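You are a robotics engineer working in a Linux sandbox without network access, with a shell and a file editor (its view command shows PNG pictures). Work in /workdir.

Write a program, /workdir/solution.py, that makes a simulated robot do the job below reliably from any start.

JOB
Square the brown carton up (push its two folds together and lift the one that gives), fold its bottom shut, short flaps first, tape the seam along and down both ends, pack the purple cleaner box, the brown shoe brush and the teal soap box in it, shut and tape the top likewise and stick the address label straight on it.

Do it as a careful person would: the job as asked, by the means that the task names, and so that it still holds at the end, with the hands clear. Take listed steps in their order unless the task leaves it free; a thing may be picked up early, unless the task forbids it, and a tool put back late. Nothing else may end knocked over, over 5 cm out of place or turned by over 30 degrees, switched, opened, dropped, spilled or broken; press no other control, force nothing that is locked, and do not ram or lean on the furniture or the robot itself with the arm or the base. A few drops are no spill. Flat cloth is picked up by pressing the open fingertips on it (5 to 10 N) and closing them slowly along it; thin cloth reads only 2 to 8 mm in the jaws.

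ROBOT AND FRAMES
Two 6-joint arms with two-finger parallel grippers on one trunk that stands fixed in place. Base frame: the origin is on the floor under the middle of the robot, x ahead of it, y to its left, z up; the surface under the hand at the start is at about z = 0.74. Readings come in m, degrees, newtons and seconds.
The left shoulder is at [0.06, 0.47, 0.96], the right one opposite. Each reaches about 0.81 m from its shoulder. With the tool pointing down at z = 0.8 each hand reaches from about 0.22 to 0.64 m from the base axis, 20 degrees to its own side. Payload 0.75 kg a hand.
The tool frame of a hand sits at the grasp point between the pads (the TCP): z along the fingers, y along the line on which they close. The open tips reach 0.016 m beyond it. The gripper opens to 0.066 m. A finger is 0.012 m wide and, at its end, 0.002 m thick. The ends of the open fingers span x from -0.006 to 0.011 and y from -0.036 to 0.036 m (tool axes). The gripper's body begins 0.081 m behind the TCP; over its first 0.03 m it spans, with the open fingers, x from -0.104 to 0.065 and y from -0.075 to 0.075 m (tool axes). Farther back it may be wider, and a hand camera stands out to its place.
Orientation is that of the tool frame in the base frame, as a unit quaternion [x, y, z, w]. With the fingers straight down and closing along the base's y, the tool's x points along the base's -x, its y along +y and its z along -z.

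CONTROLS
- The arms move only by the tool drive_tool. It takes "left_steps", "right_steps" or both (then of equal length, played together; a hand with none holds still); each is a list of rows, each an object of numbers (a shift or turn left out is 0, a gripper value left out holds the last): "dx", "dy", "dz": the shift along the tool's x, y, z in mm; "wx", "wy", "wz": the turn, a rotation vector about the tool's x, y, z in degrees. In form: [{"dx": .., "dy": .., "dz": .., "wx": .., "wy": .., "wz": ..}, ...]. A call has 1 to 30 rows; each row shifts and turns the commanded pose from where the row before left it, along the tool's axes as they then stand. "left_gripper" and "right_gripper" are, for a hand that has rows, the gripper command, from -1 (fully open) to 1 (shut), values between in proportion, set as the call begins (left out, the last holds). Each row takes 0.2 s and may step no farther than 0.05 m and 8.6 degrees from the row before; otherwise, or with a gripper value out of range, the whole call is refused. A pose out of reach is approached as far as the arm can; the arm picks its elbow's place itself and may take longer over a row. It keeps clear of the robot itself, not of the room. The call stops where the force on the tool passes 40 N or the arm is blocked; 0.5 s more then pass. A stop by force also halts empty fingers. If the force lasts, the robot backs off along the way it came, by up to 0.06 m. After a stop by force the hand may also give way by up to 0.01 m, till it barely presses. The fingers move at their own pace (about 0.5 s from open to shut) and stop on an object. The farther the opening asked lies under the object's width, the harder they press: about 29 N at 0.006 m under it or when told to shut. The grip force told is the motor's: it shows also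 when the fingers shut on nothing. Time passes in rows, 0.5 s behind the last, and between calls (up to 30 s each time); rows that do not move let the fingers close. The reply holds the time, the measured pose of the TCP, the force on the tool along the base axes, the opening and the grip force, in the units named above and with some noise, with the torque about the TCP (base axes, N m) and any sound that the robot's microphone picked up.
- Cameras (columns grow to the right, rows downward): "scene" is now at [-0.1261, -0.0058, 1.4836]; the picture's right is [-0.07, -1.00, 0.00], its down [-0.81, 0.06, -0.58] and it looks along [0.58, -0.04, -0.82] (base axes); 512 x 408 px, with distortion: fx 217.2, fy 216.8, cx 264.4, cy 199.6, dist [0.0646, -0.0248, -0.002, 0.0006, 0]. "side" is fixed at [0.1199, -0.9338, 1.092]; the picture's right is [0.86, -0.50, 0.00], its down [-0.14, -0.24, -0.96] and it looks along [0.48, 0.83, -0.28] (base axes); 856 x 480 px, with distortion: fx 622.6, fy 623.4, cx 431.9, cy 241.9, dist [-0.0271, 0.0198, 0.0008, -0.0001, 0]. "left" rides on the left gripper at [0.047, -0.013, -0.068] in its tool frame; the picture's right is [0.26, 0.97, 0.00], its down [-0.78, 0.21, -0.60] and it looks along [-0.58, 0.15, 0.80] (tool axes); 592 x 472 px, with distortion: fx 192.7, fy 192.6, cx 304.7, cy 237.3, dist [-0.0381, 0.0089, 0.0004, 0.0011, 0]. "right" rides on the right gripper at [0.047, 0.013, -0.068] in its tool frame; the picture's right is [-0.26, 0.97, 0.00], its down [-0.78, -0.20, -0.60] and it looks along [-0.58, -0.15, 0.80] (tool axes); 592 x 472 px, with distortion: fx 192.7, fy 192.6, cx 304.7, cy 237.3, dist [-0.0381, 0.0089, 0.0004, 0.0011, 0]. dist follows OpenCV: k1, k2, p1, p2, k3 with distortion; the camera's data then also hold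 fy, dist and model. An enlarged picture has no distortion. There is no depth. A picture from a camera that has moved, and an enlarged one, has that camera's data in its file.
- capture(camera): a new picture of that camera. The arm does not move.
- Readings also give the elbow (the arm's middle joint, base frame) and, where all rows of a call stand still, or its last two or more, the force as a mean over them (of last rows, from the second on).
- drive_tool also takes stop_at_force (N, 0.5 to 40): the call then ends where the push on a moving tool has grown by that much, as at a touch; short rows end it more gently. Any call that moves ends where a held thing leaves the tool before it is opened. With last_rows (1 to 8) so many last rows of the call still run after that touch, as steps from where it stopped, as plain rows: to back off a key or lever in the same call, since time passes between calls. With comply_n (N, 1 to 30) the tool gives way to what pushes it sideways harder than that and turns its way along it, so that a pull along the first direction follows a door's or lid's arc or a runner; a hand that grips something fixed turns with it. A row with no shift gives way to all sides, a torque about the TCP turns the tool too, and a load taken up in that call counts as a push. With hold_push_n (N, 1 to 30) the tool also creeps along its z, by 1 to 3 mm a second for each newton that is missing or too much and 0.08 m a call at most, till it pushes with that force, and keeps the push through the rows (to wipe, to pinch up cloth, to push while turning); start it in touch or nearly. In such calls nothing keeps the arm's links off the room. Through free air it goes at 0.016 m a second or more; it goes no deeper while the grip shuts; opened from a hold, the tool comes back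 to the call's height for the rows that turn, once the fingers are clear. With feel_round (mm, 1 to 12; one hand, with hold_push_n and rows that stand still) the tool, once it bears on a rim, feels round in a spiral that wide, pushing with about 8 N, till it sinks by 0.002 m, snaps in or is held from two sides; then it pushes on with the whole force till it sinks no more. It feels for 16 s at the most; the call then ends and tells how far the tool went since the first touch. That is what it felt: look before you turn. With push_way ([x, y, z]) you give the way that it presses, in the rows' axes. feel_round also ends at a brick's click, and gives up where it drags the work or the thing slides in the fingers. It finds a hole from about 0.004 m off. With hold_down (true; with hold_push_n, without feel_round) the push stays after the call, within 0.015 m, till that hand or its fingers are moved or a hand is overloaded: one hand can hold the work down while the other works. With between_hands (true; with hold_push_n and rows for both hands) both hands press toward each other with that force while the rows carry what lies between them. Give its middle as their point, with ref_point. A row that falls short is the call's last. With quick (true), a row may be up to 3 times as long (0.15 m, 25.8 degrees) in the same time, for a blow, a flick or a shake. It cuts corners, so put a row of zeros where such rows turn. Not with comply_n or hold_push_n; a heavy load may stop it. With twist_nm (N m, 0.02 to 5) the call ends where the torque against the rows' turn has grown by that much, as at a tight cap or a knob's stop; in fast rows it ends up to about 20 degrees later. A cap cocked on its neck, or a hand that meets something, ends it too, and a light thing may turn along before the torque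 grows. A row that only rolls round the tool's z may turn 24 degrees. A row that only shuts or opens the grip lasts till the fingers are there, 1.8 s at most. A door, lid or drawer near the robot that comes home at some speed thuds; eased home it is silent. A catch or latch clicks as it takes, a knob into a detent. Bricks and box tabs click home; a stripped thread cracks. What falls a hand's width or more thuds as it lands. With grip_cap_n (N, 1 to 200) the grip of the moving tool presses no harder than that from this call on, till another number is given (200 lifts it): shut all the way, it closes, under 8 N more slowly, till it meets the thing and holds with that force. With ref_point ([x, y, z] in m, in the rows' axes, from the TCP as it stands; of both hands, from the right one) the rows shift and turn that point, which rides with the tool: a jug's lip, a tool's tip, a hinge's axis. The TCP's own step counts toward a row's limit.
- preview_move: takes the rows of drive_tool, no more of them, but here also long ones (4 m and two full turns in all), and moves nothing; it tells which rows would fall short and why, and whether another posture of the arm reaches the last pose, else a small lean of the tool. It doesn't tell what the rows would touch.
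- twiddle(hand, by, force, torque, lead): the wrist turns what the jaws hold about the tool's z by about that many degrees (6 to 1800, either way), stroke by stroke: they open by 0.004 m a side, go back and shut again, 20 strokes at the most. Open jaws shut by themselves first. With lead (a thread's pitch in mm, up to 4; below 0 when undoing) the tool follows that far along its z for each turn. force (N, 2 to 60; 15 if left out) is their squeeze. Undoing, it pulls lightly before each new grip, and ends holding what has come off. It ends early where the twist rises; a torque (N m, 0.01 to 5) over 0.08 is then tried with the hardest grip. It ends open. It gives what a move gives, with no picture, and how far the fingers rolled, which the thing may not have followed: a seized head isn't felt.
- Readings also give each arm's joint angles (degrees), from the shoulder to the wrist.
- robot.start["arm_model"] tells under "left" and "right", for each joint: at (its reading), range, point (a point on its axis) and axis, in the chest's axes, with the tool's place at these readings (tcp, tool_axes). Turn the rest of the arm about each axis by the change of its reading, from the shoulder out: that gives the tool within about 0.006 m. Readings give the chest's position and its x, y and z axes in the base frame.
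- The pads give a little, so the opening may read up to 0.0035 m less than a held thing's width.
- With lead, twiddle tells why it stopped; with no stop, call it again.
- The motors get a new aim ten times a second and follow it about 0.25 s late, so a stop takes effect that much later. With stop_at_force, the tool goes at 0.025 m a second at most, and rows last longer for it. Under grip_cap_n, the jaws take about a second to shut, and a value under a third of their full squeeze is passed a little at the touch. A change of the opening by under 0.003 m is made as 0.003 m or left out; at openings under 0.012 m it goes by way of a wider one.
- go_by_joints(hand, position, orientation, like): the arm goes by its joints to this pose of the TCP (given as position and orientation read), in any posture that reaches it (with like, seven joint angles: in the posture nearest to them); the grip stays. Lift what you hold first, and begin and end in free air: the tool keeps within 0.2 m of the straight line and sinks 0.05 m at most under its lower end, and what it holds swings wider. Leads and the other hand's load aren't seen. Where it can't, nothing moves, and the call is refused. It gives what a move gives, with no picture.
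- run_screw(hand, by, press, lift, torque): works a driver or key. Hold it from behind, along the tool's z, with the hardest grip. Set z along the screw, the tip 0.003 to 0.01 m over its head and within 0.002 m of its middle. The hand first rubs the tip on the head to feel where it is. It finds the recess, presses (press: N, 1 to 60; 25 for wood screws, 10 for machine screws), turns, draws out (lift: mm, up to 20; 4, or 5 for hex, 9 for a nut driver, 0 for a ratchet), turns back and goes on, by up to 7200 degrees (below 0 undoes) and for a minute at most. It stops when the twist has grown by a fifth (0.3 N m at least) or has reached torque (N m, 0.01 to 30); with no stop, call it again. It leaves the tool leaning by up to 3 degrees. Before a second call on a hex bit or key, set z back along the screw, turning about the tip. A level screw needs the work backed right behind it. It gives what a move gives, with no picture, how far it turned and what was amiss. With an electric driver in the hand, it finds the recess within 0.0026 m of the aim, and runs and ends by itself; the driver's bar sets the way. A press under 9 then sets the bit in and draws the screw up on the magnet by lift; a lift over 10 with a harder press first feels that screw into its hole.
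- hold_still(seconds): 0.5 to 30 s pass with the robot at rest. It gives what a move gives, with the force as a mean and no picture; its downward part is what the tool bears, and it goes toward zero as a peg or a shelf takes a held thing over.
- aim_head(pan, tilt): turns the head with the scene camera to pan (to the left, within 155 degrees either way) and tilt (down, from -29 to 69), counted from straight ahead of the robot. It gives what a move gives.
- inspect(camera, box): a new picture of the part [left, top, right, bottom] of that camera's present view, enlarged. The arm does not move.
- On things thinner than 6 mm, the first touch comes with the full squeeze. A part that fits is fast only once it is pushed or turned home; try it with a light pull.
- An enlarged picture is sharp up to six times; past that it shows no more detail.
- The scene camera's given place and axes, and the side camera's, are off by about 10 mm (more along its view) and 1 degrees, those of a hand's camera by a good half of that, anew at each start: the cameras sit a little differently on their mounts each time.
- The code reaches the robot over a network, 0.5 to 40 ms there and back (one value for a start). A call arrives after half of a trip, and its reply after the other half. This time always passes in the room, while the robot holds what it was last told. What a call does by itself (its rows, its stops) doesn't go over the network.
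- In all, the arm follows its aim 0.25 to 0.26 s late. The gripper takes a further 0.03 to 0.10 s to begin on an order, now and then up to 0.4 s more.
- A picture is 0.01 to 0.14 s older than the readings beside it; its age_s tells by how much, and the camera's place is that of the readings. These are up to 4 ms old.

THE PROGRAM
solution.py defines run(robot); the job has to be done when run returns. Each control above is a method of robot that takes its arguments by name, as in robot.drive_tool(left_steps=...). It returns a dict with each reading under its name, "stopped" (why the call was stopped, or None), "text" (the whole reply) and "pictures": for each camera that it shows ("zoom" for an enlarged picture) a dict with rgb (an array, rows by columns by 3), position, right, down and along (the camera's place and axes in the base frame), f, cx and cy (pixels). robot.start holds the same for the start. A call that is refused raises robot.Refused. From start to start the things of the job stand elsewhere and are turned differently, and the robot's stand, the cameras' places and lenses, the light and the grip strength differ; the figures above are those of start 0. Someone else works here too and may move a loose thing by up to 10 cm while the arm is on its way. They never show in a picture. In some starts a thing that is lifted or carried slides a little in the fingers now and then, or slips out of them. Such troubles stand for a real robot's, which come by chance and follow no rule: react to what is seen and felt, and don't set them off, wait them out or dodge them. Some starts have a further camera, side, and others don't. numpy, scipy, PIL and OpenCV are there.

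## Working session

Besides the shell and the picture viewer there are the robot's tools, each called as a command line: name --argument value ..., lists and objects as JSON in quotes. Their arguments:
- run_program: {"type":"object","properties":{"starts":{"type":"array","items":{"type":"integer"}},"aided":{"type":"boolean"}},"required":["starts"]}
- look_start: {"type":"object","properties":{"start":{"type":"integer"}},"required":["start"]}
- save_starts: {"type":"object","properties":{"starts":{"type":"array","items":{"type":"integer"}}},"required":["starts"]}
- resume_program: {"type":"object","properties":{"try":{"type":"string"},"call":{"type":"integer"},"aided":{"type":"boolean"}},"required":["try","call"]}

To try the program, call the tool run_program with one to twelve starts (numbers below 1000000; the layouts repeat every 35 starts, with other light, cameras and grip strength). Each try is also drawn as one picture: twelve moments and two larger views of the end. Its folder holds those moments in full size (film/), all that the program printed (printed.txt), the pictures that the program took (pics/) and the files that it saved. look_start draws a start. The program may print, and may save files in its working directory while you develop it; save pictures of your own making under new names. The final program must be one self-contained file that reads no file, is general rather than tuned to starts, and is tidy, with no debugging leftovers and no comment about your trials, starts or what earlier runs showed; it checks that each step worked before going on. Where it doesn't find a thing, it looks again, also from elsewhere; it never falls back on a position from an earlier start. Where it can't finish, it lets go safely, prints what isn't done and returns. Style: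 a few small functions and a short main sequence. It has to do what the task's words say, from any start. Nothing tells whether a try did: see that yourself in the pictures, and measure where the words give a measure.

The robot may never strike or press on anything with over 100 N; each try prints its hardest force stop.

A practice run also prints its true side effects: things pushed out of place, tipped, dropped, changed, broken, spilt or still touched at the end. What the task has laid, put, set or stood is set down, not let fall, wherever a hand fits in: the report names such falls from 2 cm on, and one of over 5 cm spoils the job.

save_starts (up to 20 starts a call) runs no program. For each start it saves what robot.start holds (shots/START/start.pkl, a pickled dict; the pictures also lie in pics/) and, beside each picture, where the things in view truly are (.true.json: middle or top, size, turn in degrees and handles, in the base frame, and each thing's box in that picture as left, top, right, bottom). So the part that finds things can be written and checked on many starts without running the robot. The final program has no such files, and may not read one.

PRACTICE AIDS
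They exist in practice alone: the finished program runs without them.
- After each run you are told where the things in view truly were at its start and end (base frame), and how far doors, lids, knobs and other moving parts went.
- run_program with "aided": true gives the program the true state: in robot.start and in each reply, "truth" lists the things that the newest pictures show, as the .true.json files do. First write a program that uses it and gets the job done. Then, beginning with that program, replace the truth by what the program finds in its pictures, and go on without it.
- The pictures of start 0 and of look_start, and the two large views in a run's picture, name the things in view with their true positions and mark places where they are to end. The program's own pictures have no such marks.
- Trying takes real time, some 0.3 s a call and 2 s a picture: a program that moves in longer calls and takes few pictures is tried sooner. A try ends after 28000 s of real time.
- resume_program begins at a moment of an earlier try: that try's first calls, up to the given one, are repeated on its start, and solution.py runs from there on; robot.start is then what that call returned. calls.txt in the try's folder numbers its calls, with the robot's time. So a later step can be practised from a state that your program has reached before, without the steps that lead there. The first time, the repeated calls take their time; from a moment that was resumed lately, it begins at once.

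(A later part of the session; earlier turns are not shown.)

run_program --starts '[0,14,8,11,6,1,2,4,13,16,17,18]' --aided true

```text
start 0: the program ran to its end; ended at 918 s after 645 calls; force stops 1, the hardest at 43 N; side effects: none; picture: runs/085_start0/film.png
truly, at the start (base frame, m): brown carton middle [0.517, -0.204, 0.742], turned -77.0 degrees; purple cleaner box middle [0.281, -0.059, 0.761], turned -85.0 degrees; brown carton inside top [0.478, -0.213, 0.818], turned -77.0 degrees; brown shoe brush middle [0.365, 0.099, 0.756], turned -15.0 degrees; teal soap box middle [0.4, -0.028, 0.754], turned -51.0 degrees; address label middle [0.6, 0.016, 0.815], turned -89.0 degrees; brown carton back bottom flap middle [0.469, -0.369, 0.751], turned to 0.0 degrees (shut 90.0, open 0.0); brown carton right bottom flap middle [0.481, -0.403, 0.744], turned to -0.0 degrees (shut 90.0, open 0.0); brown carton back wall middle [0.551, -0.35, 0.751], turned to 178.0 degrees (shut 90.0, open 0.0); brown carton front bottom flap middle [0.435, -0.223, 0.742], turned to 0.0 degrees (shut 90.0, open 0.0); brown carton right wall middle [0.559, -0.385, 0.744], turned to 2.0 degrees (shut 90.0, open 0.0); brown carton left bottom flap middle [0.431, -0.188, 0.748], turned to 0.0 degrees (shut 90.0, open 0.0); brown carton left wall middle [0.509, -0.17, 0.748], turned to 2.0 degrees (shut 90.0, open 0.0); brown carton back top flap middle [0.632, -0.331, 0.751], turned to 0.0 degrees (shut 90.0, open 0.0); brown carton right top flap middle [0.636, -0.366, 0.744], turned to -0.0 degrees (shut 90.0, open 0.0); red tape gun middle [0.474, -0.584, 0.769], turned 11.0 degrees
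truly, at the end (base frame, m): brown carton middle [0.341, -0.122, 0.787], turned 169.0 degrees; purple cleaner box middle [0.349, -0.093, 0.768], turned -13.0 degrees; brown carton inside top [0.356, -0.047, 0.748], turned 169.0 degrees; brown shoe brush middle [0.306, -0.018, 0.764], turned -12.0 degrees; teal soap box middle [0.417, -0.045, 0.761], turned -10.0 degrees; address label middle [0.348, -0.081, 0.835], turned -99.0 degrees; folded teal t-shirt middle [0.428, 0.363, 0.771], turned -89.0 degrees; folded teal t-shirt middle [0.431, 0.367, 0.75], turned -91.0 degrees; brown carton front top flap middle [0.348, -0.084, 0.833], turned to 90.0 degrees (shut 90.0, open 0.0); brown carton back top flap middle [0.361, -0.008, 0.833], turned to 89.9 degrees (shut 90.0, open 0.0); brown carton back wall middle [0.368, 0.029, 0.787], turned to 91.2 degrees (shut 90.0, open 0.0); brown carton right top flap middle [0.282, -0.031, 0.829], turned to 89.7 degrees (shut 90.0, open 0.0); brown carton left top flap middle [0.427, -0.061, 0.829], turned to 89.7 degrees (shut 90.0, open 0.0); brown carton right wall middle [0.245, -0.024, 0.787], turned to 88.8 degrees (shut 90.0, open 0.0); brown carton front bottom flap middle [0.348, -0.084, 0.742], turned to 90.0 degrees (shut 90.0, open 0.0); red tape gun middle [0.481, -0.58, 0.769], turned 10.0 degrees
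truly, parts that move: brown carton back bottom flap turns from 90 (shut) to 0 (open) degrees: 0 at the start, -1.5 to 90.8 on the way, 90 at the end; brown carton right bottom flap turns from 90 (shut) to 0 (open) degrees: -0 at the start, -12.5 to 158.8 on the way, 89.7 at the end; brown carton back wall turns from 90 (shut) to 0 (open) degrees: 178 at the start, 45 to 178 on the way, 91.2 at the end; brown carton front bottom flap turns from 90 (shut) to 0 (open) degrees: 0 at the start, -1.4 to 90.6 on the way, 90 at the end; brown carton right wall turns from 90 (shut) to 0 (open) degrees: 2 at the start, 2 to 135 on the way, 88.8 at the end; brown carton left bottom flap turns from 90 (shut) to 0 (open) degrees: 0 at the start, -6.9 to 158.7 on the way, 89.7 at the end; brown carton left wall turns from 90 (shut) to 0 (open) degrees: 2 at the start, 2 to 135 on the way, 88.8 at the end; brown carton back top flap turns from 90 (shut) to 0 (open) degrees: 0 at the start, -83 to 90.3 on the way, 89.9 at the end
seal_top: a pose is out of reach

start 14: the program ran to its end; ended at 1045 s after 780 calls; force stops 0; side effects: none; picture: runs/085_start14/film.png
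truly, at the start (base frame, m): brown carton middle [0.43, -0.288, 0.742], turned -112.0 degrees; purple cleaner box middle [0.308, -0.053, 0.761], turned -78.0 degrees; brown carton inside top [0.393, -0.273, 0.818], turned -112.0 degrees; brown shoe brush middle [0.383, -0.035, 0.756], turned -90.0 degrees; teal soap box middle [0.466, 0.02, 0.754], turned 163.0 degrees; address label middle [0.581, -0.005, 0.815], turned -99.0 degrees; brown carton back wall middle [0.374, -0.427, 0.751], turned to 178.0 degrees (shut 90.0, open 0.0); brown carton back bottom flap middle [0.296, -0.395, 0.751], turned to 0.0 degrees (shut 90.0, open 0.0); brown carton back top flap middle [0.451, -0.458, 0.751], turned to 0.0 degrees (shut 90.0, open 0.0); brown carton right bottom flap middle [0.286, -0.429, 0.744], turned to -0.0 degrees (shut 90.0, open 0.0); brown carton left wall middle [0.443, -0.255, 0.748], turned to 2.0 degrees (shut 90.0, open 0.0); brown carton front bottom flap middle [0.352, -0.256, 0.742], turned to 0.0 degrees (shut 90.0, open 0.0); brown carton front top flap middle [0.507, -0.319, 0.742], turned to 0.0 degrees (shut 90.0, open 0.0); brown carton left bottom flap middle [0.369, -0.225, 0.748], turned to 0.0 degrees (shut 90.0, open 0.0); brown carton left top flap middle [0.517, -0.285, 0.748], turned to 0.0 degrees (shut 90.0, open 0.0); red tape gun middle [0.481, -0.591, 0.769], turned 20.0 degrees
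truly, at the end (base frame, m): brown carton middle [0.308, -0.129, 0.787], turned 157.0 degrees; purple cleaner box middle [0.324, -0.1, 0.768], turned -22.0 degrees; brown carton inside top [0.338, -0.058, 0.748], turned 157.0 degrees; brown shoe brush middle [0.296, -0.018, 0.764], turned -24.0 degrees; teal soap box middle [0.39, -0.061, 0.761], turned 157.0 degrees; address label middle [0.323, -0.094, 0.835], turned -112.0 degrees; folded teal t-shirt middle [0.428, 0.313, 0.771], turned -89.0 degrees; folded teal t-shirt middle [0.431, 0.317, 0.75], turned -91.0 degrees; brown carton front top flap middle [0.323, -0.094, 0.833], turned to 90.1 degrees (shut 90.0, open 0.0); brown carton left top flap middle [0.405, -0.087, 0.829], turned to 89.8 degrees (shut 90.0, open 0.0); brown carton right top flap middle [0.27, -0.029, 0.829], turned to 89.8 degrees (shut 90.0, open 0.0); brown carton back top flap middle [0.352, -0.022, 0.833], turned to 90.1 degrees (shut 90.0, open 0.0); brown carton back wall middle [0.367, 0.013, 0.787], turned to 90.8 degrees (shut 90.0, open 0.0); brown carton right wall middle [0.235, -0.014, 0.787], turned to 89.2 degrees (shut 90.0, open 0.0); brown carton left wall middle [0.441, -0.101, 0.787], turned to 89.2 degrees (shut 90.0, open 0.0); brown carton front bottom flap middle [0.323, -0.094, 0.742], turned to 89.9 degrees (shut 90.0, open 0.0)
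truly, parts that move: brown carton back wall turns from 90 (shut) to 0 (open) degrees: 178 at the start, 45 to 178 on the way, 90.8 at the end; brown carton back bottom flap turns from 90 (shut) to 0 (open) degrees: 0 at the start, -0.1 to 90.9 on the way, 90 at the end; brown carton back top flap turns from 90 (shut) to 0 (open) degrees: 0 at the start, -82.7 to 90.3 on the way, 90.1 at the end; brown carton right bottom flap turns from 90 (shut) to 0 (open) degrees: -0 at the start, -9.3 to 159 on the way, 89.7 at the end; brown carton left wall turns from 90 (shut) to 0 (open) degrees: 2 at the start, 2 to 135 on the way, 89.2 at the end; brown carton front bottom flap turns from 90 (shut) to 0 (open) degrees: 0 at the start, -2 to 90.7 on the way, 89.9 at the end; brown carton front top flap turns from 90 (shut) to 0 (open) degrees: 0 at the start, -83.3 to 90.3 on the way, 90.1 at the end; brown carton left bottom flap turns from 90 (shut) to 0 (open) degrees: 0 at the start, -9.9 to 159.1 on the way, 89.7 at the end
seal_bottom: no tape on the near end

start 8: the program ran to its end; ended at 818 s after 604 calls; force stops 0; side effects: none; picture: runs/085_start8/film.png
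truly, at the start (base frame, m): brown carton middle [0.456, -0.091, 0.742], turned -116.0 degrees; purple cleaner box middle [0.308, 0.15, 0.761], turned -91.0 degrees; brown carton inside top [0.421, -0.074, 0.818], turned -116.0 degrees; brown shoe brush middle [0.376, 0.128, 0.756], turned -94.0 degrees; teal soap box middle [0.45, 0.195, 0.754], turned -84.0 degrees; address label middle [0.552, 0.175, 0.815], turned -75.0 degrees; brown carton back bottom flap middle [0.314, -0.188, 0.751], turned to 0.0 degrees (shut 90.0, open 0.0); brown carton right bottom flap middle [0.302, -0.222, 0.744], turned to -0.0 degrees (shut 90.0, open 0.0); brown carton front bottom flap middle [0.381, -0.054, 0.742], turned to 0.0 degrees (shut 90.0, open 0.0); brown carton left bottom flap middle [0.4, -0.024, 0.748], turned to 0.0 degrees (shut 90.0, open 0.0); brown carton back wall middle [0.39, -0.226, 0.751], turned to 178.0 degrees (shut 90.0, open 0.0); brown carton left wall middle [0.472, -0.06, 0.748], turned to 2.0 degrees (shut 90.0, open 0.0); label feeder middle [0.589, 0.184, 0.777], turned -75.0 degrees; brown carton back top flap middle [0.465, -0.263, 0.751], turned to 0.0 degrees (shut 90.0, open 0.0); brown carton front top flap middle [0.531, -0.129, 0.742], turned to 0.0 degrees (shut 90.0, open 0.0); brown carton left top flap middle [0.544, -0.096, 0.748], turned to 0.0 degrees (shut 90.0, open 0.0)
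truly, at the end (base frame, m): brown carton middle [0.339, -0.147, 0.787], turned 166.0 degrees; purple cleaner box middle [0.344, -0.124, 0.768], turned -14.0 degrees; brown carton inside top [0.357, -0.073, 0.748], turned 166.0 degrees; brown shoe brush middle [0.315, -0.046, 0.764], turned -12.0 degrees; teal soap box middle [0.414, -0.072, 0.761], turned -14.0 degrees; address label middle [0.346, -0.108, 0.835], turned -102.0 degrees; brown carton front top flap middle [0.348, -0.11, 0.833], turned to 90.1 degrees (shut 90.0, open 0.0); red tape gun middle [0.489, -0.407, 0.769], turned 17.0 degrees; yellow knob middle [0.313, -0.582, 0.75], turned 90.0 degrees; brown carton right top flap middle [0.285, -0.055, 0.829], turned to 89.9 degrees (shut 90.0, open 0.0); brown carton left top flap middle [0.428, -0.09, 0.829], turned to 89.9 degrees (shut 90.0, open 0.0); folded teal t-shirt middle [0.428, 0.513, 0.771], turned -89.0 degrees; brown carton back wall middle [0.374, 0.002, 0.787], turned to 90.3 degrees (shut 90.0, open 0.0); brown carton back top flap middle [0.365, -0.035, 0.833], turned to 90.2 degrees (shut 90.0, open 0.0); red toe brush middle [0.404, -0.635, 0.786], turned -90.0 degrees; brown carton front bottom flap middle [0.348, -0.11, 0.742], turned to 90.0 degrees (shut 90.0, open 0.0)
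truly, parts that move: brown carton back bottom flap turns from 90 (shut) to 0 (open) degrees: 0 at the start, -1.8 to 91.3 on the way, 90 at the end; brown carton right bottom flap turns from 90 (shut) to 0 (open) degrees: -0 at the start, -10.2 to 158.5 on the way, 89.7 at the end; brown carton front bottom flap turns from 90 (shut) to 0 (open) degrees: 0 at the start, -1.2 to 91.2 on the way, 90 at the end; brown carton left bottom flap turns from 90 (shut) to 0 (open) degrees: 0 at the start, -8.8 to 158.5 on the way, 89.7 at the end; brown carton back wall turns from 90 (shut) to 0 (open) degrees: 178 at the start, 45 to 178 on the way, 90.3 at the end; brown carton left wall turns from 90 (shut) to 0 (open) degrees: 2 at the start, 2 to 135 on the way, 89.7 at the end; brown carton back top flap turns from 90 (shut) to 0 (open) degrees: 0 at the start, -88.5 to 90.3 on the way, 90.2 at the end; brown carton front top flap turns from 90 (shut) to 0 (open) degrees: 0 at the start, -92.2 to 90.3 on the way, 90.1 at the end

start 11: the program ran to its end; ended at 789 s after 572 calls; force stops 0; side effects: none; picture: runs/085_start11/film.png
truly, at the start (base frame, m): brown carton middle [0.429, -0.056, 0.742], turned -101.0 degrees; purple cleaner box middle [0.326, 0.147, 0.761], turned 82.0 degrees; brown carton inside top [0.39, -0.048, 0.818], turned -101.0 degrees; brown shoe brush middle [0.44, 0.273, 0.756], turned 158.0 degrees; teal soap box middle [0.441, 0.136, 0.754], turned -132.0 degrees; address label middle [0.56, 0.193, 0.815], turned -79.0 degrees; label feeder middle [0.597, 0.2, 0.777], turned -79.0 degrees; brown carton back bottom flap middle [0.319, -0.187, 0.751], turned to 0.0 degrees (shut 90.0, open 0.0); brown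 carton front bottom flap middle [0.346, -0.04, 0.742], turned to 0.0 degrees (shut 90.0, open 0.0); brown carton left bottom flap middle [0.357, -0.006, 0.748], turned to 0.0 degrees (shut 90.0, open 0.0); brown carton back wall middle [0.401, -0.203, 0.751], turned to 178.0 degrees (shut 90.0, open 0.0); brown carton left wall middle [0.435, -0.021, 0.748], turned to 2.0 degrees (shut 90.0, open 0.0); brown carton back top flap middle [0.483, -0.218, 0.751], turned to 0.0 degrees (shut 90.0, open 0.0); brown carton front top flap middle [0.511, -0.071, 0.742], turned to 0.0 degrees (shut 90.0, open 0.0); brown carton left top flap middle [0.514, -0.036, 0.748], turned to 0.0 degrees (shut 90.0, open 0.0); folded teal t-shirt middle [0.428, 0.513, 0.771], turned -89.0 degrees
truly, at the end (base frame, m): brown carton middle [0.327, -0.113, 0.787], turned 163.0 degrees; purple cleaner box middle [0.338, -0.086, 0.768], turned 160.0 degrees; brown carton inside top [0.349, -0.04, 0.748], turned 163.0 degrees; brown shoe brush middle [0.308, -0.008, 0.764], turned 163.0 degrees; teal soap box middle [0.412, -0.043, 0.761], turned -16.0 degrees; address label middle [0.341, -0.077, 0.835], turned -105.0 degrees; red tape gun middle [0.459, -0.404, 0.769], turned -4.0 degrees; brown carton front top flap middle [0.338, -0.077, 0.833], turned to 90.1 degrees (shut 90.0, open 0.0); brown carton back top flap middle [0.357, -0.002, 0.833], turned to 90.1 degrees (shut 90.0, open 0.0); yellow knob middle [0.313, -0.582, 0.75], turned 90.0 degrees; brown carton back wall middle [0.368, 0.035, 0.787], turned to 91.2 degrees (shut 90.0, open 0.0); brown carton right top flap middle [0.277, -0.018, 0.829], turned to 89.8 degrees (shut 90.0, open 0.0); folded teal t-shirt middle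 [0.428, 0.513, 0.771], turned -89.0 degrees; brown carton right wall middle [0.241, -0.007, 0.787], turned to 88.8 degrees (shut 90.0, open 0.0); brown carton left top flap middle [0.418, -0.061, 0.829], turned to 89.8 degrees (shut 90.0, open 0.0); red toe brush middle [0.404, -0.635, 0.786], turned -90.0 degrees
truly, parts that move: brown carton back bottom flap turns from 90 (shut) to 0 (open) degrees: 0 at the start, -2.3 to 90.9 on the way, 90 at the end; brown carton front bottom flap turns from 90 (shut) to 0 (open) degrees: 0 at the start, -1.5 to 90.7 on the way, 90 at the end; brown carton left bottom flap turns from 90 (shut) to 0 (open) degrees: 0 at the start, -10.1 to 159.1 on the way, 89.7 at the end; brown carton back wall turns from 90 (shut) to 0 (open) degrees: 178 at the start, 45 to 178 on the way, 91.2 at the end; brown carton left wall turns from 90 (shut) to 0 (open) degrees: 2 at the start, 2 to 135 on the way, 88.8 at the end; brown carton back top flap turns from 90 (shut) to 0 (open) degrees: 0 at the start, -86.4 to 90.3 on the way, 90.1 at the end; brown carton front top flap turns from 90 (shut) to 0 (open) degrees: 0 at the start, -87.8 to 90.3 on the way, 90.1 at the end; brown carton left top flap turns from 90 (shut) to 0 (open) degrees: 0 at the start, 0 to 115.5 on the way, 89.8 at the end
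pack: the jaws did not close on the thing

start 6: the program ran to its end; ended at 413 s after 279 calls; force stops 5, the hardest at 40 N; side effects: none; picture: runs/085_start6/film.png
truly, at the start (base frame, m): brown carton middle [0.504, -0.121, 0.742], turned -90.0 degrees; purple cleaner box middle [0.422, 0.077, 0.761], turned 90.0 degrees; brown carton inside top [0.464, -0.121, 0.818], turned -90.0 degrees; brown shoe brush middle [0.489, 0.113, 0.756], turned -91.0 degrees; teal soap box middle [0.555, 0.101, 0.754], turned -94.0 degrees; address label middle [0.619, 0.082, 0.815], turned -90.0 degrees; brown carton back bottom flap middle [0.419, -0.271, 0.751], turned to 0.0 degrees (shut 90.0, open 0.0); brown carton front bottom flap middle [0.42, -0.121, 0.742], turned to 0.0 degrees (shut 90.0, open 0.0); brown carton left bottom flap middle [0.424, -0.086, 0.748], turned to 0.0 degrees (shut 90.0, open 0.0); brown carton right bottom flap middle [0.423, -0.306, 0.744], turned to -0.0 degrees (shut 90.0, open 0.0); brown carton back wall middle [0.503, -0.271, 0.751], turned to 178.0 degrees (shut 90.0, open 0.0); brown carton left wall middle [0.504, -0.086, 0.748], turned to 2.0 degrees (shut 90.0, open 0.0); brown carton right wall middle [0.503, -0.306, 0.744], turned to 2.0 degrees (shut 90.0, open 0.0); brown carton back top flap middle [0.587, -0.272, 0.751], turned to 0.0 degrees (shut 90.0, open 0.0); brown carton front top flap middle [0.588, -0.122, 0.742], turned to 0.0 degrees (shut 90.0, open 0.0); brown carton left top flap middle [0.584, -0.087, 0.748], turned to 0.0 degrees (shut 90.0, open 0.0)
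truly, at the end (base frame, m): brown carton middle [0.422, -0.141, 0.861], turned -19.0 degrees; purple cleaner box middle [0.388, 0.592, 0.761], turned 91.0 degrees; brown carton inside top [0.448, -0.069, 0.901], turned -19.0 degrees; brown shoe brush middle [0.424, 0.261, 0.756], turned -1.0 degrees; teal soap box middle [0.488, 0.601, 0.754], turned -90.0 degrees; address label middle [0.619, 0.082, 0.815], turned -90.0 degrees; brown carton front bottom flap middle [0.432, -0.112, 0.93], turned to 53.2 degrees (shut 90.0, open 0.0); brown carton left bottom flap middle [0.379, -0.045, 0.899], turned to 95.8 degrees (shut 90.0, open 0.0); brown carton left wall middle [0.344, -0.032, 0.861], turned to 88.7 degrees (shut 90.0, open 0.0); brown carton front top flap middle [0.422, -0.141, 0.778], turned to -0.2 degrees (shut 90.0, open 0.0); brown carton back bottom flap middle [0.466, -0.026, 0.93], turned to 53.6 degrees (shut 90.0, open 0.0); brown carton back wall middle [0.476, 0.002, 0.861], turned to 91.3 degrees (shut 90.0, open 0.0); brown carton right bottom flap middle [0.519, -0.093, 0.899], turned to 96.1 degrees (shut 90.0, open 0.0); folded teal t-shirt middle [0.528, 0.413, 0.771], turned -89.0 degrees; folded teal t-shirt middle [0.531, 0.417, 0.75], turned -91.0 degrees; brown carton left top flap middle [0.344, -0.032, 0.782], turned to -0.0 degrees (shut 90.0, open 0.0)
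truly, parts that move: brown carton back bottom flap turns from 90 (shut) to 0 (open) degrees: 0 at the start, -1 to 90.9 on the way, 53.6 at the end; brown carton front bottom flap turns from 90 (shut) to 0 (open) degrees: 0 at the start, -0.6 to 90.6 on the way, 53.2 at the end; brown carton left bottom flap turns from 90 (shut) to 0 (open) degrees: 0 at the start, -6.6 to 159.1 on the way, 95.8 at the end; brown carton right bottom flap turns from 90 (shut) to 0 (open) degrees: -0 at the start, -9.6 to 159.2 on the way, 96.1 at the end; brown carton back wall turns from 90 (shut) to 0 (open) degrees: 178 at the start, 45 to 178 on the way, 91.3 at the end; brown carton left wall turns from 90 (shut) to 0 (open) degrees: 2 at the start, 2 to 135 on the way, 88.7 at the end; brown carton right wall turns from 90 (shut) to 0 (open) degrees: 2 at the start, 2 to 135 on the way, 88.7 at the end; brown carton back top flap turns from 90 (shut) to 0 (open) degrees: 0 at the start, -1.9 to 12.7 on the way, 1.2 at the end
stand_up: a pose is out of reach
seal_bottom: stopped in row 27 (right hand): the force on the tool passed its limit at 40 
While letting go: stopped in row 4 (right hand): the force on the tool passed its limit at
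While letting go: stopped in row 4 (right hand): the force on the tool passed its limit at
While letting go: stopped in row 4 (right hand): the force on the tool passed its limit at
While letting go: stopped in row 4 (right hand): the force on the tool passed its limit at
seal_bottom: the tape gun is not to be seen
seal_bottom: the tape gun is not to be seen
seal_bottom: the tape gun is not to be seen
Not done: shut and tape the bottom; turn it over; open the top; pack the cleaner box; pack

start 1: the program ran to its end; ended at 788 s after 536 calls; force stops 0; side effects: none; picture: runs/085_start1/film.png
truly, at the start (base frame, m): brown carton middle [0.447, -0.051, 0.742], turned -87.0 degrees; purple cleaner box middle [0.304, 0.179, 0.761], turned -91.0 degrees; brown carton inside top [0.408, -0.053, 0.818], turned -87.0 degrees; brown shoe brush middle [0.367, 0.182, 0.756], turned -89.0 degrees; teal soap box middle [0.458, 0.2, 0.754], turned -96.0 degrees; address label middle [0.563, 0.175, 0.815], turned -77.0 degrees; brown carton left bottom flap middle [0.366, -0.02, 0.748], turned to 0.0 degrees (shut 90.0, open 0.0); brown carton front bottom flap middle [0.364, -0.055, 0.742], turned to 0.0 degrees (shut 90.0, open 0.0); label feeder middle [0.6, 0.183, 0.777], turned -77.0 degrees; brown carton back bottom flap middle [0.372, -0.205, 0.751], turned to 0.0 degrees (shut 90.0, open 0.0); brown carton left wall middle [0.445, -0.016, 0.748], turned to 2.0 degrees (shut 90.0, open 0.0); brown carton right bottom flap middle [0.378, -0.24, 0.744], turned to -0.0 degrees (shut 90.0, open 0.0); folded teal t-shirt middle [0.428, 0.513, 0.771], turned -89.0 degrees; brown carton back wall middle [0.456, -0.201, 0.751], turned to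 178.0 degrees (shut 90.0, open 0.0); brown carton left top flap middle [0.525, -0.011, 0.748], turned to 0.0 degrees (shut 90.0, open 0.0); folded teal t-shirt middle [0.431, 0.517, 0.75], turned -91.0 degrees
truly, at the end (base frame, m): brown carton middle [0.333, -0.136, 0.787], turned 164.0 degrees; purple cleaner box middle [0.341, -0.11, 0.768], turned 163.0 degrees; brown carton inside top [0.354, -0.062, 0.748], turned 164.0 degrees; brown shoe brush middle [0.311, -0.032, 0.764], turned -18.0 degrees; teal soap box middle [0.41, -0.064, 0.761], turned 163.0 degrees; address label middle [0.34, -0.1, 0.836], turned -103.0 degrees; red tape gun middle [0.416, -0.383, 0.769], turned 22.0 degrees; brown carton front top flap middle [0.343, -0.099, 0.833], turned to 89.9 degrees (shut 90.0, open 0.0); yellow knob middle [0.313, -0.582, 0.75], turned 90.0 degrees; brown carton left top flap middle [0.423, -0.082, 0.829], turned to 89.7 degrees (shut 90.0, open 0.0); brown carton back top flap middle [0.362, -0.024, 0.833], turned to 90.0 degrees (shut 90.0, open 0.0); brown carton right top flap middle [0.282, -0.041, 0.829], turned to 89.7 degrees (shut 90.0, open 0.0); brown carton back wall middle [0.372, 0.013, 0.787], turned to 91.1 degrees (shut 90.0, open 0.0); folded teal t-shirt middle [0.428, 0.513, 0.771], turned -89.0 degrees; red toe brush middle [0.404, -0.635, 0.786], turned -90.0 degrees; brown carton front bottom flap middle [0.343, -0.099, 0.742], turned to 90.0 degrees (shut 90.0, open 0.0)
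truly, parts that move: brown carton left bottom flap turns from 90 (shut) to 0 (open) degrees: 0 at the start, -8.9 to 158.8 on the way, 89.7 at the end; brown carton front bottom flap turns from 90 (shut) to 0 (open) degrees: 0 at the start, -2.2 to 90.5 on the way, 90 at the end; brown carton back bottom flap turns from 90 (shut) to 0 (open) degrees: 0 at the start, -0.6 to 90.6 on the way, 90 at the end; brown carton left wall turns from 90 (shut) to 0 (open) degrees: 2 at the start, 2 to 135 on the way, 88.9 at the end; brown carton right bottom flap turns from 90 (shut) to 0 (open) degrees: -0 at the start, -8.4 to 158.9 on the way, 89.7 at the end; brown carton back wall turns from 90 (shut) to 0 (open) degrees: 178 at the start, 45 to 178 on the way, 91.1 at the end; brown carton left top flap turns from 90 (shut) to 0 (open) degrees: 0 at the start, 0 to 118.1 on the way, 89.7 at the end; brown carton right wall turns from 90 (shut) to 0 (open) degrees: 2 at the start, 2 to 135 on the way, 88.9 at the end

start 2: the program ran to its end; ended at 807 s after 558 calls; force stops 0; side effects: none; picture: runs/085_start2/film.png
truly, at the start (base frame, m): purple cleaner box middle [0.305, 0.14, 0.761], turned 95.0 degrees; brown carton inside top [0.401, -0.066, 0.818], turned -88.0 degrees; brown shoe brush middle [0.37, 0.12, 0.756], turned -86.0 degrees; teal soap box middle [0.449, 0.149, 0.754], turned -88.0 degrees; address label middle [0.518, 0.157, 0.815], turned -93.0 degrees; brown carton left bottom flap middle [0.36, -0.032, 0.748], turned to 0.0 degrees (shut 90.0, open 0.0); brown carton front bottom flap middle [0.357, -0.067, 0.742], turned to 0.0 degrees (shut 90.0, open 0.0); brown carton back bottom flap middle [0.361,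 -0.217, 0.751], turned to 0.0 degrees (shut 90.0, open 0.0); brown carton left wall middle [0.44, -0.029, 0.748], turned to 2.0 degrees (shut 90.0, open 0.0); brown carton back wall middle [0.445, -0.214, 0.751], turned to 178.0 degrees (shut 90.0, open 0.0); label feeder middle [0.556, 0.155, 0.777], turned -93.0 degrees; brown carton left top flap middle [0.52, -0.027, 0.748], turned to 0.0 degrees (shut 90.0, open 0.0); brown carton front top flap middle [0.524, -0.062, 0.742], turned to 0.0 degrees (shut 90.0, open 0.0); brown carton back top flap middle [0.529, -0.212, 0.751], turned to 0.0 degrees (shut 90.0, open 0.0); folded teal t-shirt middle [0.428, 0.463, 0.771], turned -89.0 degrees; folded teal t-shirt middle [0.431, 0.467, 0.75], turned -91.0 degrees
truly, at the end (base frame, m): brown carton middle [0.327, -0.156, 0.787], turned 165.0 degrees; purple cleaner box middle [0.339, -0.125, 0.768], turned 167.0 degrees; brown carton inside top [0.347, -0.082, 0.748], turned 165.0 degrees; brown shoe brush middle [0.305, -0.057, 0.764], turned -16.0 degrees; teal soap box middle [0.401, -0.077, 0.761], turned -15.0 degrees; address label middle [0.339, -0.117, 0.835], turned -103.0 degrees; brown carton front top flap middle [0.337, -0.119, 0.833], turned to 90.0 degrees (shut 90.0, open 0.0); folded teal t-shirt middle [0.428, 0.463, 0.771], turned -89.0 degrees; brown carton left top flap middle [0.417, -0.101, 0.829], turned to 89.7 degrees (shut 90.0, open 0.0); red tape gun middle [0.491, -0.4, 0.769], turned 18.0 degrees; brown carton right top flap middle [0.275, -0.062, 0.829], turned to 89.7 degrees (shut 90.0, open 0.0); folded teal t-shirt middle [0.431, 0.467, 0.75], turned -91.0 degrees; brown carton back top flap middle [0.355, -0.044, 0.833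], turned to 89.9 degrees (shut 90.0, open 0.0); brown carton front bottom flap middle [0.337, -0.119, 0.742], turned to 90.0 degrees (shut 90.0, open 0.0); brown carton left wall middle [0.454, -0.111, 0.787], turned to 89.2 degrees (shut 90.0, open 0.0); brown carton back wall middle [0.365, -0.007, 0.787], turned to 90.8 degrees (shut 90.0, open 0.0)
truly, parts that move: brown carton left bottom flap turns from 90 (shut) to 0 (open) degrees: 0 at the start, -6.4 to 157.8 on the way, 89.7 at the end; brown carton front bottom flap turns from 90 (shut) to 0 (open) degrees: 0 at the start, -1.8 to 90.5 on the way, 90 at the end; brown carton back bottom flap turns from 90 (shut) to 0 (open) degrees: 0 at the start, -1.1 to 90.5 on the way, 90 at the end; brown carton left wall turns from 90 (shut) to 0 (open) degrees: 2 at the start, 2 to 135 on the way, 89.2 at the end; brown carton back wall turns from 90 (shut) to 0 (open) degrees: 178 at the start, 45 to 178 on the way, 90.8 at the end; brown carton left top flap turns from 90 (shut) to 0 (open) degrees: 0 at the start, 0 to 116.3 on the way, 89.7 at the end; brown carton front top flap turns from 90 (shut) to 0 (open) degrees: 0 at the start, -89.1 to 90.3 on the way, 90 at the end; brown carton back top flap turns from 90 (shut) to 0 (open) degrees: 0 at the start, -83 to 90.3 on the way, 89.9 at the end

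start 4: the program ran to its end; ended at 854 s after 632 calls; force stops 0; side effects: none; picture: runs/085_start4/film.png
truly, at the start (base frame, m): brown carton middle [0.444, -0.171, 0.742], turned -88.0 degrees; purple cleaner box middle [0.288, 0.049, 0.761], turned -88.0 degrees; brown carton inside top [0.404, -0.172, 0.818], turned -88.0 degrees; brown shoe brush middle [0.443, 0.05, 0.756], turned -116.0 degrees; teal soap box middle [0.404, 0.187, 0.754], turned 155.0 degrees; address label middle [0.551, 0.049, 0.815], turned -108.0 degrees; brown carton back bottom flap middle [0.365, -0.324, 0.751], turned to 0.0 degrees (shut 90.0, open 0.0); brown carton front bottom flap middle [0.36, -0.174, 0.742], turned to 0.0 degrees (shut 90.0, open 0.0); brown carton left bottom flap middle [0.363, -0.138, 0.748], turned to 0.0 degrees (shut 90.0, open 0.0); brown carton back wall middle [0.449, -0.321, 0.751], turned to 178.0 degrees (shut 90.0, open 0.0); brown carton right bottom flap middle [0.37, -0.358, 0.744], turned to -0.0 degrees (shut 90.0, open 0.0); label feeder middle [0.587, 0.037, 0.777], turned -108.0 degrees; brown carton left wall middle [0.443, -0.136, 0.748], turned to 2.0 degrees (shut 90.0, open 0.0); brown carton left top flap middle [0.523, -0.134, 0.748], turned to 0.0 degrees (shut 90.0, open 0.0); brown carton back top flap middle [0.532, -0.318, 0.751], turned to 0.0 degrees (shut 90.0, open 0.0); brown carton front top flap middle [0.528, -0.169, 0.742], turned to 0.0 degrees (shut 90.0, open 0.0)
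truly, at the end (base frame, m): brown carton middle [0.334, -0.129, 0.787], turned 165.0 degrees; purple cleaner box middle [0.344, -0.099, 0.768], turned -15.0 degrees; brown carton inside top [0.354, -0.055, 0.748], turned 165.0 degrees; brown shoe brush middle [0.311, -0.025, 0.764], turned -17.0 degrees; teal soap box middle [0.405, -0.05, 0.761], turned 163.0 degrees; address label middle [0.343, -0.092, 0.835], turned -105.0 degrees; folded teal t-shirt middle [0.428, 0.413, 0.771], turned -89.0 degrees; brown carton front top flap middle [0.344, -0.092, 0.833], turned to 90.1 degrees (shut 90.0, open 0.0); folded teal t-shirt middle [0.431, 0.417, 0.75], turned -91.0 degrees; brown carton back top flap middle [0.361, -0.017, 0.833], turned to 90.1 degrees (shut 90.0, open 0.0); brown carton back wall middle [0.371, 0.02, 0.787], turned to 91.2 degrees (shut 90.0, open 0.0); brown carton left top flap middle [0.423, -0.075, 0.829], turned to 89.8 degrees (shut 90.0, open 0.0); brown carton right top flap middle [0.281, -0.035, 0.829], turned to 89.8 degrees (shut 90.0, open 0.0); brown carton front bottom flap middle [0.344, -0.092, 0.742], turned to 90.0 degrees (shut 90.0, open 0.0); brown carton right wall middle [0.244, -0.026, 0.787], turned to 88.8 degrees (shut 90.0, open 0.0); brown carton left wall middle [0.46, -0.084, 0.787], turned to 88.8 degrees (shut 90.0, open 0.0)
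truly, parts that move: brown carton back bottom flap turns from 90 (shut) to 0 (open) degrees: 0 at the start, -0.6 to 90.5 on the way, 90 at the end; brown carton front bottom flap turns from 90 (shut) to 0 (open) degrees: 0 at the start, -1.5 to 90.5 on the way, 90 at the end; brown carton left bottom flap turns from 90 (shut) to 0 (open) degrees: 0 at the start, -8.6 to 158.9 on the way, 89.7 at the end; brown carton back wall turns from 90 (shut) to 0 (open) degrees: 178 at the start, 45 to 178 on the way, 91.2 at the end; brown carton right bottom flap turns from 90 (shut) to 0 (open) degrees: -0 at the start, -10.3 to 158.2 on the way, 89.7 at the end; brown carton left wall turns from 90 (shut) to 0 (open) degrees: 2 at the start, 2 to 135 on the way, 88.8 at the end; brown carton left top flap turns from 90 (shut) to 0 (open) degrees: 0 at the start, 0 to 118.7 on the way, 89.8 at the end; brown carton back top flap turns from 90 (shut) to 0 (open) degrees: 0 at the start, -85.6 to 90.3 on the way, 90.1 at the end
park: stopped in row 7 (left hand): the held thing left the tool; the commanded pose is no

start 13: the program ran to its end; ended at 1065 s after 815 calls; force stops 0; side effects: none; picture: runs/085_start13/film.png
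truly, at the start (base frame, m): brown carton middle [0.43, -0.141, 0.742], turned -74.0 degrees; purple cleaner box middle [0.335, 0.04, 0.761], turned -155.0 degrees; brown carton inside top [0.392, -0.151, 0.818], turned -74.0 degrees; brown shoe brush middle [0.345, 0.166, 0.756], turned 56.0 degrees; teal soap box middle [0.446, 0.072, 0.754], turned -89.0 degrees; address label middle [0.555, 0.068, 0.815], turned -73.0 degrees; brown carton left bottom flap middle [0.343, -0.128, 0.748], turned to 0.0 degrees (shut 90.0, open 0.0); brown carton front bottom flap middle [0.349, -0.163, 0.742], turned to 0.0 degrees (shut 90.0, open 0.0); brown carton left wall middle [0.42, -0.107, 0.748], turned to 2.0 degrees (shut 90.0, open 0.0); brown carton back bottom flap middle [0.39, -0.308, 0.751], turned to 0.0 degrees (shut 90.0, open 0.0); brown carton back wall middle [0.47, -0.285, 0.751], turned to 178.0 degrees (shut 90.0, open 0.0); brown carton left top flap middle [0.497, -0.085, 0.748], turned to 0.0 degrees (shut 90.0, open 0.0); brown carton front top flap middle [0.511, -0.118, 0.742], turned to 0.0 degrees (shut 90.0, open 0.0); brown carton right bottom flap middle [0.403, -0.34, 0.744], turned to -0.0 degrees (shut 90.0, open 0.0); brown carton back top flap middle [0.551, -0.262, 0.751], turned to 0.0 degrees (shut 90.0, open 0.0); brown carton right top flap middle [0.557, -0.297, 0.744], turned to -0.0 degrees (shut 90.0, open 0.0)
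truly, at the end (base frame, m): brown carton middle [0.352, -0.106, 0.787], turned 163.0 degrees; purple cleaner box middle [0.356, -0.078, 0.768], turned 166.0 degrees; brown carton inside top [0.374, -0.033, 0.748], turned 163.0 degrees; brown shoe brush middle [0.329, -0.002, 0.764], turned 164.0 degrees; teal soap box middle [0.438, -0.037, 0.761], turned -19.0 degrees; address label middle [0.361, -0.07, 0.835], turned -105.0 degrees; folded teal t-shirt middle [0.428, 0.413, 0.771], turned -89.0 degrees; red tape gun middle [0.439, -0.479, 0.769], turned 8.0 degrees; folded teal t-shirt middle [0.431, 0.417, 0.75], turned -91.0 degrees; brown carton right top flap middle [0.303, -0.01, 0.829], turned to 89.8 degrees (shut 90.0, open 0.0); brown carton back top flap middle [0.383, 0.005, 0.833], turned to 90.1 degrees (shut 90.0, open 0.0); brown carton front top flap middle [0.363, -0.07, 0.833], turned to 89.9 degrees (shut 90.0, open 0.0); brown carton back wall middle [0.394, 0.041, 0.787], turned to 91.1 degrees (shut 90.0, open 0.0); brown carton right wall middle [0.266, 0.001, 0.787], turned to 88.9 degrees (shut 90.0, open 0.0); brown carton left top flap middle [0.443, -0.055, 0.829], turned to 89.8 degrees (shut 90.0, open 0.0); brown carton right bottom flap middle [0.303, -0.01, 0.745], turned to 89.7 degrees (shut 90.0, open 0.0)
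truly, parts that move: brown carton left bottom flap turns from 90 (shut) to 0 (open) degrees: 0 at the start, -7.1 to 158.5 on the way, 89.7 at the end; brown carton front bottom flap turns from 90 (shut) to 0 (open) degrees: 0 at the start, -0.9 to 90.7 on the way, 90 at the end; brown carton left wall turns from 90 (shut) to 0 (open) degrees: 2 at the start, 2 to 135 on the way, 88.9 at the end; brown carton back bottom flap turns from 90 (shut) to 0 (open) degrees: 0 at the start, -1 to 90.9 on the way, 90 at the end; brown carton back wall turns from 90 (shut) to 0 (open) degrees: 178 at the start, 45 to 178 on the way, 91.1 at the end; brown carton left top flap turns from 90 (shut) to 0 (open) degrees: 0 at the start, 0 to 120.7 on the way, 89.8 at the end; brown carton front top flap turns from 90 (shut) to 0 (open) degrees: 0 at the start, -88.5 to 90.3 on the way, 89.9 at the end; brown carton right bottom flap turns from 90 (shut) to 0 (open) degrees: -0 at the start, -13.8 to 158.4 on the way, 89.7 at the end
seal_top: no tape on the near end

start 16: the program ran to its end; ended at 797 s after 551 calls; force stops 0; side effects: none; picture: runs/085_start16/film.png
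truly, at the start (base frame, m): brown carton middle [0.438, -0.195, 0.742], turned -90.0 degrees; purple cleaner box middle [0.305, 0.001, 0.761], turned 100.0 degrees; brown carton inside top [0.398, -0.195, 0.818], turned -90.0 degrees; brown shoe brush middle [0.417, 0.127, 0.756], turned 122.0 degrees; teal soap box middle [0.398, 0.007, 0.754], turned 82.0 degrees; address label middle [0.536, 0.03, 0.815], turned -90.0 degrees; brown carton back bottom flap middle [0.354, -0.345, 0.751], turned to 0.0 degrees (shut 90.0, open 0.0); brown carton back wall middle [0.438, -0.345, 0.751], turned to 178.0 degrees (shut 90.0, open 0.0); brown carton back top flap middle [0.522, -0.345, 0.751], turned to 0.0 degrees (shut 90.0, open 0.0); brown carton front bottom flap middle [0.354, -0.195, 0.742], turned to 0.0 degrees (shut 90.0, open 0.0); brown carton left bottom flap middle [0.358, -0.16, 0.748], turned to 0.0 degrees (shut 90.0, open 0.0); brown carton left wall middle [0.438, -0.16, 0.748], turned to 2.0 degrees (shut 90.0, open 0.0); brown carton front top flap middle [0.522, -0.195, 0.742], turned to 0.0 degrees (shut 90.0, open 0.0); brown carton left top flap middle [0.518, -0.16, 0.748], turned to 0.0 degrees (shut 90.0, open 0.0); label feeder middle [0.574, 0.03, 0.777], turned -90.0 degrees; red tape gun middle [0.447, -0.576, 0.769], turned 10.0 degrees
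truly, at the end (base frame, m): brown carton middle [0.338, -0.137, 0.787], turned 169.0 degrees; purple cleaner box middle [0.342, -0.109, 0.768], turned 172.0 degrees; brown carton inside top [0.353, -0.062, 0.748], turned 169.0 degrees; brown shoe brush middle [0.309, -0.036, 0.764], turned 171.0 degrees; teal soap box middle [0.419, -0.059, 0.761], turned 170.0 degrees; address label middle [0.345, -0.098, 0.835], turned -99.0 degrees; folded teal t-shirt middle [0.428, 0.363, 0.771], turned -89.0 degrees; brown carton front top flap middle [0.346, -0.1, 0.833], turned to 90.0 degrees (shut 90.0, open 0.0); folded teal t-shirt middle [0.431, 0.367, 0.75], turned -91.0 degrees; brown carton right top flap middle [0.28, -0.047, 0.829], turned to 89.8 degrees (shut 90.0, open 0.0); brown carton back top flap middle [0.358, -0.023, 0.833], turned to 90.1 degrees (shut 90.0, open 0.0); brown carton back wall middle [0.365, 0.014, 0.787], turned to 91.0 degrees (shut 90.0, open 0.0); brown carton left top flap middle [0.424, -0.076, 0.829], turned to 89.8 degrees (shut 90.0, open 0.0); red tape gun middle [0.45, -0.567, 0.769], turned 10.0 degrees; brown carton front bottom flap middle [0.346, -0.1, 0.742], turned to 90.0 degrees (shut 90.0, open 0.0); brown carton right wall middle [0.242, -0.04, 0.787], turned to 89.0 degrees (shut 90.0, open 0.0)
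truly, parts that move: brown carton back bottom flap turns from 90 (shut) to 0 (open) degrees: 0 at the start, -2.2 to 90.9 on the way, 90 at the end; brown carton back wall turns from 90 (shut) to 0 (open) degrees: 178 at the start, 45 to 178 on the way, 91 at the end; brown carton back top flap turns from 90 (shut) to 0 (open) degrees: 0 at the start, -85.6 to 90.3 on the way, 90.1 at the end; brown carton front bottom flap turns from 90 (shut) to 0 (open) degrees: 0 at the start, -1.4 to 90.7 on the way, 90 at the end; brown carton left bottom flap turns from 90 (shut) to 0 (open) degrees: 0 at the start, -8.9 to 158.7 on the way, 89.7 at the end; brown carton left wall turns from 90 (shut) to 0 (open) degrees: 2 at the start, 2 to 135 on the way, 89 at the end; brown carton front top flap turns from 90 (shut) to 0 (open) degrees: 0 at the start, -89.4 to 90.3 on the way, 90 at the end; brown carton left top flap turns from 90 (shut) to 0 (open) degrees: 0 at the start, 0 to 120.4 on the way, 89.8 at the end

start 17: the program ran to its end; ended at 843 s after 648 calls; force stops 0; side effects: none; picture: runs/085_start17/film.png
truly, at the start (base frame, m): brown carton middle [0.453, -0.094, 0.742], turned -89.0 degrees; purple cleaner box middle [0.323, 0.135, 0.761], turned -77.0 degrees; brown carton inside top [0.413, -0.094, 0.818], turned -89.0 degrees; brown shoe brush middle [0.459, 0.23, 0.756], turned 70.0 degrees; teal soap box middle [0.457, 0.108, 0.754], turned -114.0 degrees; address label middle [0.544, 0.139, 0.815], turned -87.0 degrees; brown carton back bottom flap middle [0.371, -0.245, 0.751], turned to 0.0 degrees (shut 90.0, open 0.0); brown carton back wall middle [0.455, -0.244, 0.751], turned to 178.0 degrees (shut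 90.0, open 0.0); brown carton front bottom flap middle [0.369, -0.095, 0.742], turned to 0.0 degrees (shut 90.0, open 0.0); brown carton left bottom flap middle [0.372, -0.06, 0.748], turned to 0.0 degrees (shut 90.0, open 0.0); brown carton left wall middle [0.452, -0.059, 0.748], turned to 2.0 degrees (shut 90.0, open 0.0); brown carton back top flap middle [0.539, -0.243, 0.751], turned to 0.0 degrees (shut 90.0, open 0.0); brown carton front top flap middle [0.537, -0.093, 0.742], turned to 0.0 degrees (shut 90.0, open 0.0); brown carton left top flap middle [0.532, -0.058, 0.748], turned to 0.0 degrees (shut 90.0, open 0.0); red tape gun middle [0.487, -0.433, 0.769], turned 13.0 degrees; label feeder middle [0.582, 0.141, 0.777], turned -87.0 degrees
truly, at the end (base frame, m): brown carton middle [0.331, -0.151, 0.861], turned -14.0 degrees; purple cleaner box middle [0.358, 0.3, 0.761], turned -1.0 degrees; brown carton inside top [0.35, -0.076, 0.901], turned -14.0 degrees; brown shoe brush middle [0.402, 0.637, 0.756], turned 179.0 degrees; teal soap box middle [0.577, 0.282, 0.754], turned 89.0 degrees; address label middle [0.544, 0.139, 0.815], turned -87.0 degrees; brown carton front bottom flap middle [0.341, -0.114, 0.907], turned to 89.8 degrees (shut 90.0, open 0.0); brown carton left bottom flap middle [0.28, -0.06, 0.9], turned to 95.6 degrees (shut 90.0, open 0.0); brown carton right bottom flap middle [0.424, -0.094, 0.898], turned to 97.6 degrees (shut 90.0, open 0.0); brown carton front top flap middle [0.331, -0.151, 0.778], turned to -0.7 degrees (shut 90.0, open 0.0); brown carton back wall middle [0.372, -0.003, 0.861], turned to 91.3 degrees (shut 90.0, open 0.0); folded teal t-shirt middle [0.428, 0.463, 0.771], turned -89.0 degrees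; brown carton back bottom flap middle [0.363, -0.04, 0.907], turned to 90.6 degrees (shut 90.0, open 0.0); brown carton right wall middle [0.46, -0.104, 0.861], turned to 88.7 degrees (shut 90.0, open 0.0); brown carton left wall middle [0.243, -0.049, 0.861], turned to 88.7 degrees (shut 90.0, open 0.0); red tape gun middle [0.494, -0.43, 0.769], turned 15.0 degrees
truly, parts that move: brown carton back bottom flap turns from 90 (shut) to 0 (open) degrees: 0 at the start, -1.1 to 90.7 on the way, 90.6 at the end; brown carton back wall turns from 90 (shut) to 0 (open) degrees: 178 at the start, 45 to 178 on the way, 91.3 at the end; brown carton front bottom flap turns from 90 (shut) to 0 (open) degrees: 0 at the start, -2.3 to 90.6 on the way, 89.8 at the end; brown carton left bottom flap turns from 90 (shut) to 0 (open) degrees: 0 at the start, -8.3 to 158.9 on the way, 95.6 at the end; brown carton left wall turns from 90 (shut) to 0 (open) degrees: 2 at the start, 2 to 135 on the way, 88.7 at the end; brown carton back top flap turns from 90 (shut) to 0 (open) degrees: 0 at the start, -0.3 to 8.9 on the way, 1.3 at the end; brown carton front top flap turns from 90 (shut) to 0 (open) degrees: 0 at the start, -3.6 to 1.7 on the way, -0.7 at the end; brown carton left top flap turns from 90 (shut) to 0 (open) degrees: 0 at the start, 0 to 0 on the way, -0 at the end
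park: stopped in row 5 (left hand): the held thing left the tool; the commanded pose is no
seal_bottom: no tape on the far end
seal_bottom: no tape on the far end
seal_bottom: no tape on the far end
seal_bottom: no tape on the far end
Not done: shut and tape the bottom; turn it over; open the top; pack the cleaner box; pack

start 18: the program ran to its end; ended at 803 s after 559 calls; force stops 0; side effects: none; picture: runs/085_start18/film.png
truly, at the start (base frame, m): brown carton middle [0.396, -0.125, 0.742], turned -82.0 degrees; purple cleaner box middle [0.293, 0.104, 0.761], turned -81.0 degrees; brown carton inside top [0.357, -0.131, 0.818], turned -82.0 degrees; brown shoe brush middle [0.371, 0.085, 0.756], turned -92.0 degrees; teal soap box middle [0.457, 0.179, 0.754], turned 92.0 degrees; address label middle [0.544, 0.152, 0.815], turned -91.0 degrees; brown carton back wall middle [0.417, -0.274, 0.751], turned to 178.0 degrees (shut 90.0, open 0.0); brown carton back bottom flap middle [0.334, -0.285, 0.751], turned to 0.0 degrees (shut 90.0, open 0.0); brown carton front bottom flap middle [0.313, -0.137, 0.742], turned to 0.0 degrees (shut 90.0, open 0.0); brown carton left wall middle [0.391, -0.091, 0.748], turned to 2.0 degrees (shut 90.0, open 0.0); brown carton left bottom flap middle [0.312, -0.102, 0.748], turned to 0.0 degrees (shut 90.0, open 0.0); brown carton right wall middle [0.422, -0.309, 0.744], turned to 2.0 degrees (shut 90.0, open 0.0); brown carton right bottom flap middle [0.343, -0.32, 0.744], turned to -0.0 degrees (shut 90.0, open 0.0); brown carton back top flap middle [0.5, -0.262, 0.751], turned to 0.0 degrees (shut 90.0, open 0.0); brown carton front top flap middle [0.479, -0.114, 0.742], turned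 to 0.0 degrees (shut 90.0, open 0.0); brown carton left top flap middle [0.47, -0.079, 0.748], turned to 0.0 degrees (shut 90.0, open 0.0)
truly, at the end (base frame, m): brown carton middle [0.329, -0.152, 0.787], turned 163.0 degrees; purple cleaner box middle [0.335, -0.119, 0.768], turned -18.0 degrees; brown carton inside top [0.352, -0.078, 0.748], turned 163.0 degrees; brown shoe brush middle [0.315, -0.05, 0.764], turned -18.0 degrees; teal soap box middle [0.412, -0.079, 0.761], turned -18.0 degrees; address label middle [0.343, -0.116, 0.835], turned -107.0 degrees; brown carton front top flap middle [0.341, -0.115, 0.833], turned to 90.0 degrees (shut 90.0, open 0.0); red tape gun middle [0.426, -0.453, 0.769], turned 12.0 degrees; folded teal t-shirt middle [0.428, 0.463, 0.771], turned -89.0 degrees; brown carton left top flap middle [0.422, -0.101, 0.829], turned to 89.7 degrees (shut 90.0, open 0.0); brown carton right top flap middle [0.281, -0.056, 0.829], turned to 89.7 degrees (shut 90.0, open 0.0); folded teal t-shirt middle [0.431, 0.467, 0.75], turned -91.0 degrees; brown carton back top flap middle [0.362, -0.041, 0.833], turned to 89.9 degrees (shut 90.0, open 0.0); brown carton front bottom flap middle [0.341, -0.115, 0.742], turned to 90.0 degrees (shut 90.0, open 0.0); brown carton back wall middle [0.373, -0.004, 0.787], turned to 90.9 degrees (shut 90.0, open 0.0); brown carton left wall middle [0.458, -0.111, 0.787], turned to 89.1 degrees (shut 90.0, open 0.0)
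truly, parts that move: brown carton back wall turns from 90 (shut) to 0 (open) degrees: 178 at the start, 45 to 178 on the way, 90.9 at the end; brown carton back bottom flap turns from 90 (shut) to 0 (open) degrees: 0 at the start, -1.5 to 90.5 on the way, 90 at the end; brown carton front bottom flap turns from 90 (shut) to 0 (open) degrees: 0 at the start, -1.4 to 90.5 on the way, 90 at the end; brown carton left wall turns from 90 (shut) to 0 (open) degrees: 2 at the start, 2 to 135 on the way, 89.1 at the end; brown carton left bottom flap turns from 90 (shut) to 0 (open) degrees: 0 at the start, -9 to 158.3 on the way, 89.7 at the end; brown carton right wall turns from 90 (shut) to 0 (open) degrees: 2 at the start, 2 to 135 on the way, 89.1 at the end; brown carton right bottom flap turns from 90 (shut) to 0 (open) degrees: -0 at the start, -7.6 to 159 on the way, 89.7 at the end; brown carton back top flap turns from 90 (shut) to 0 (open) degrees: 0 at the start, -84.2 to 90.3 on the way, 89.9 at the end
```

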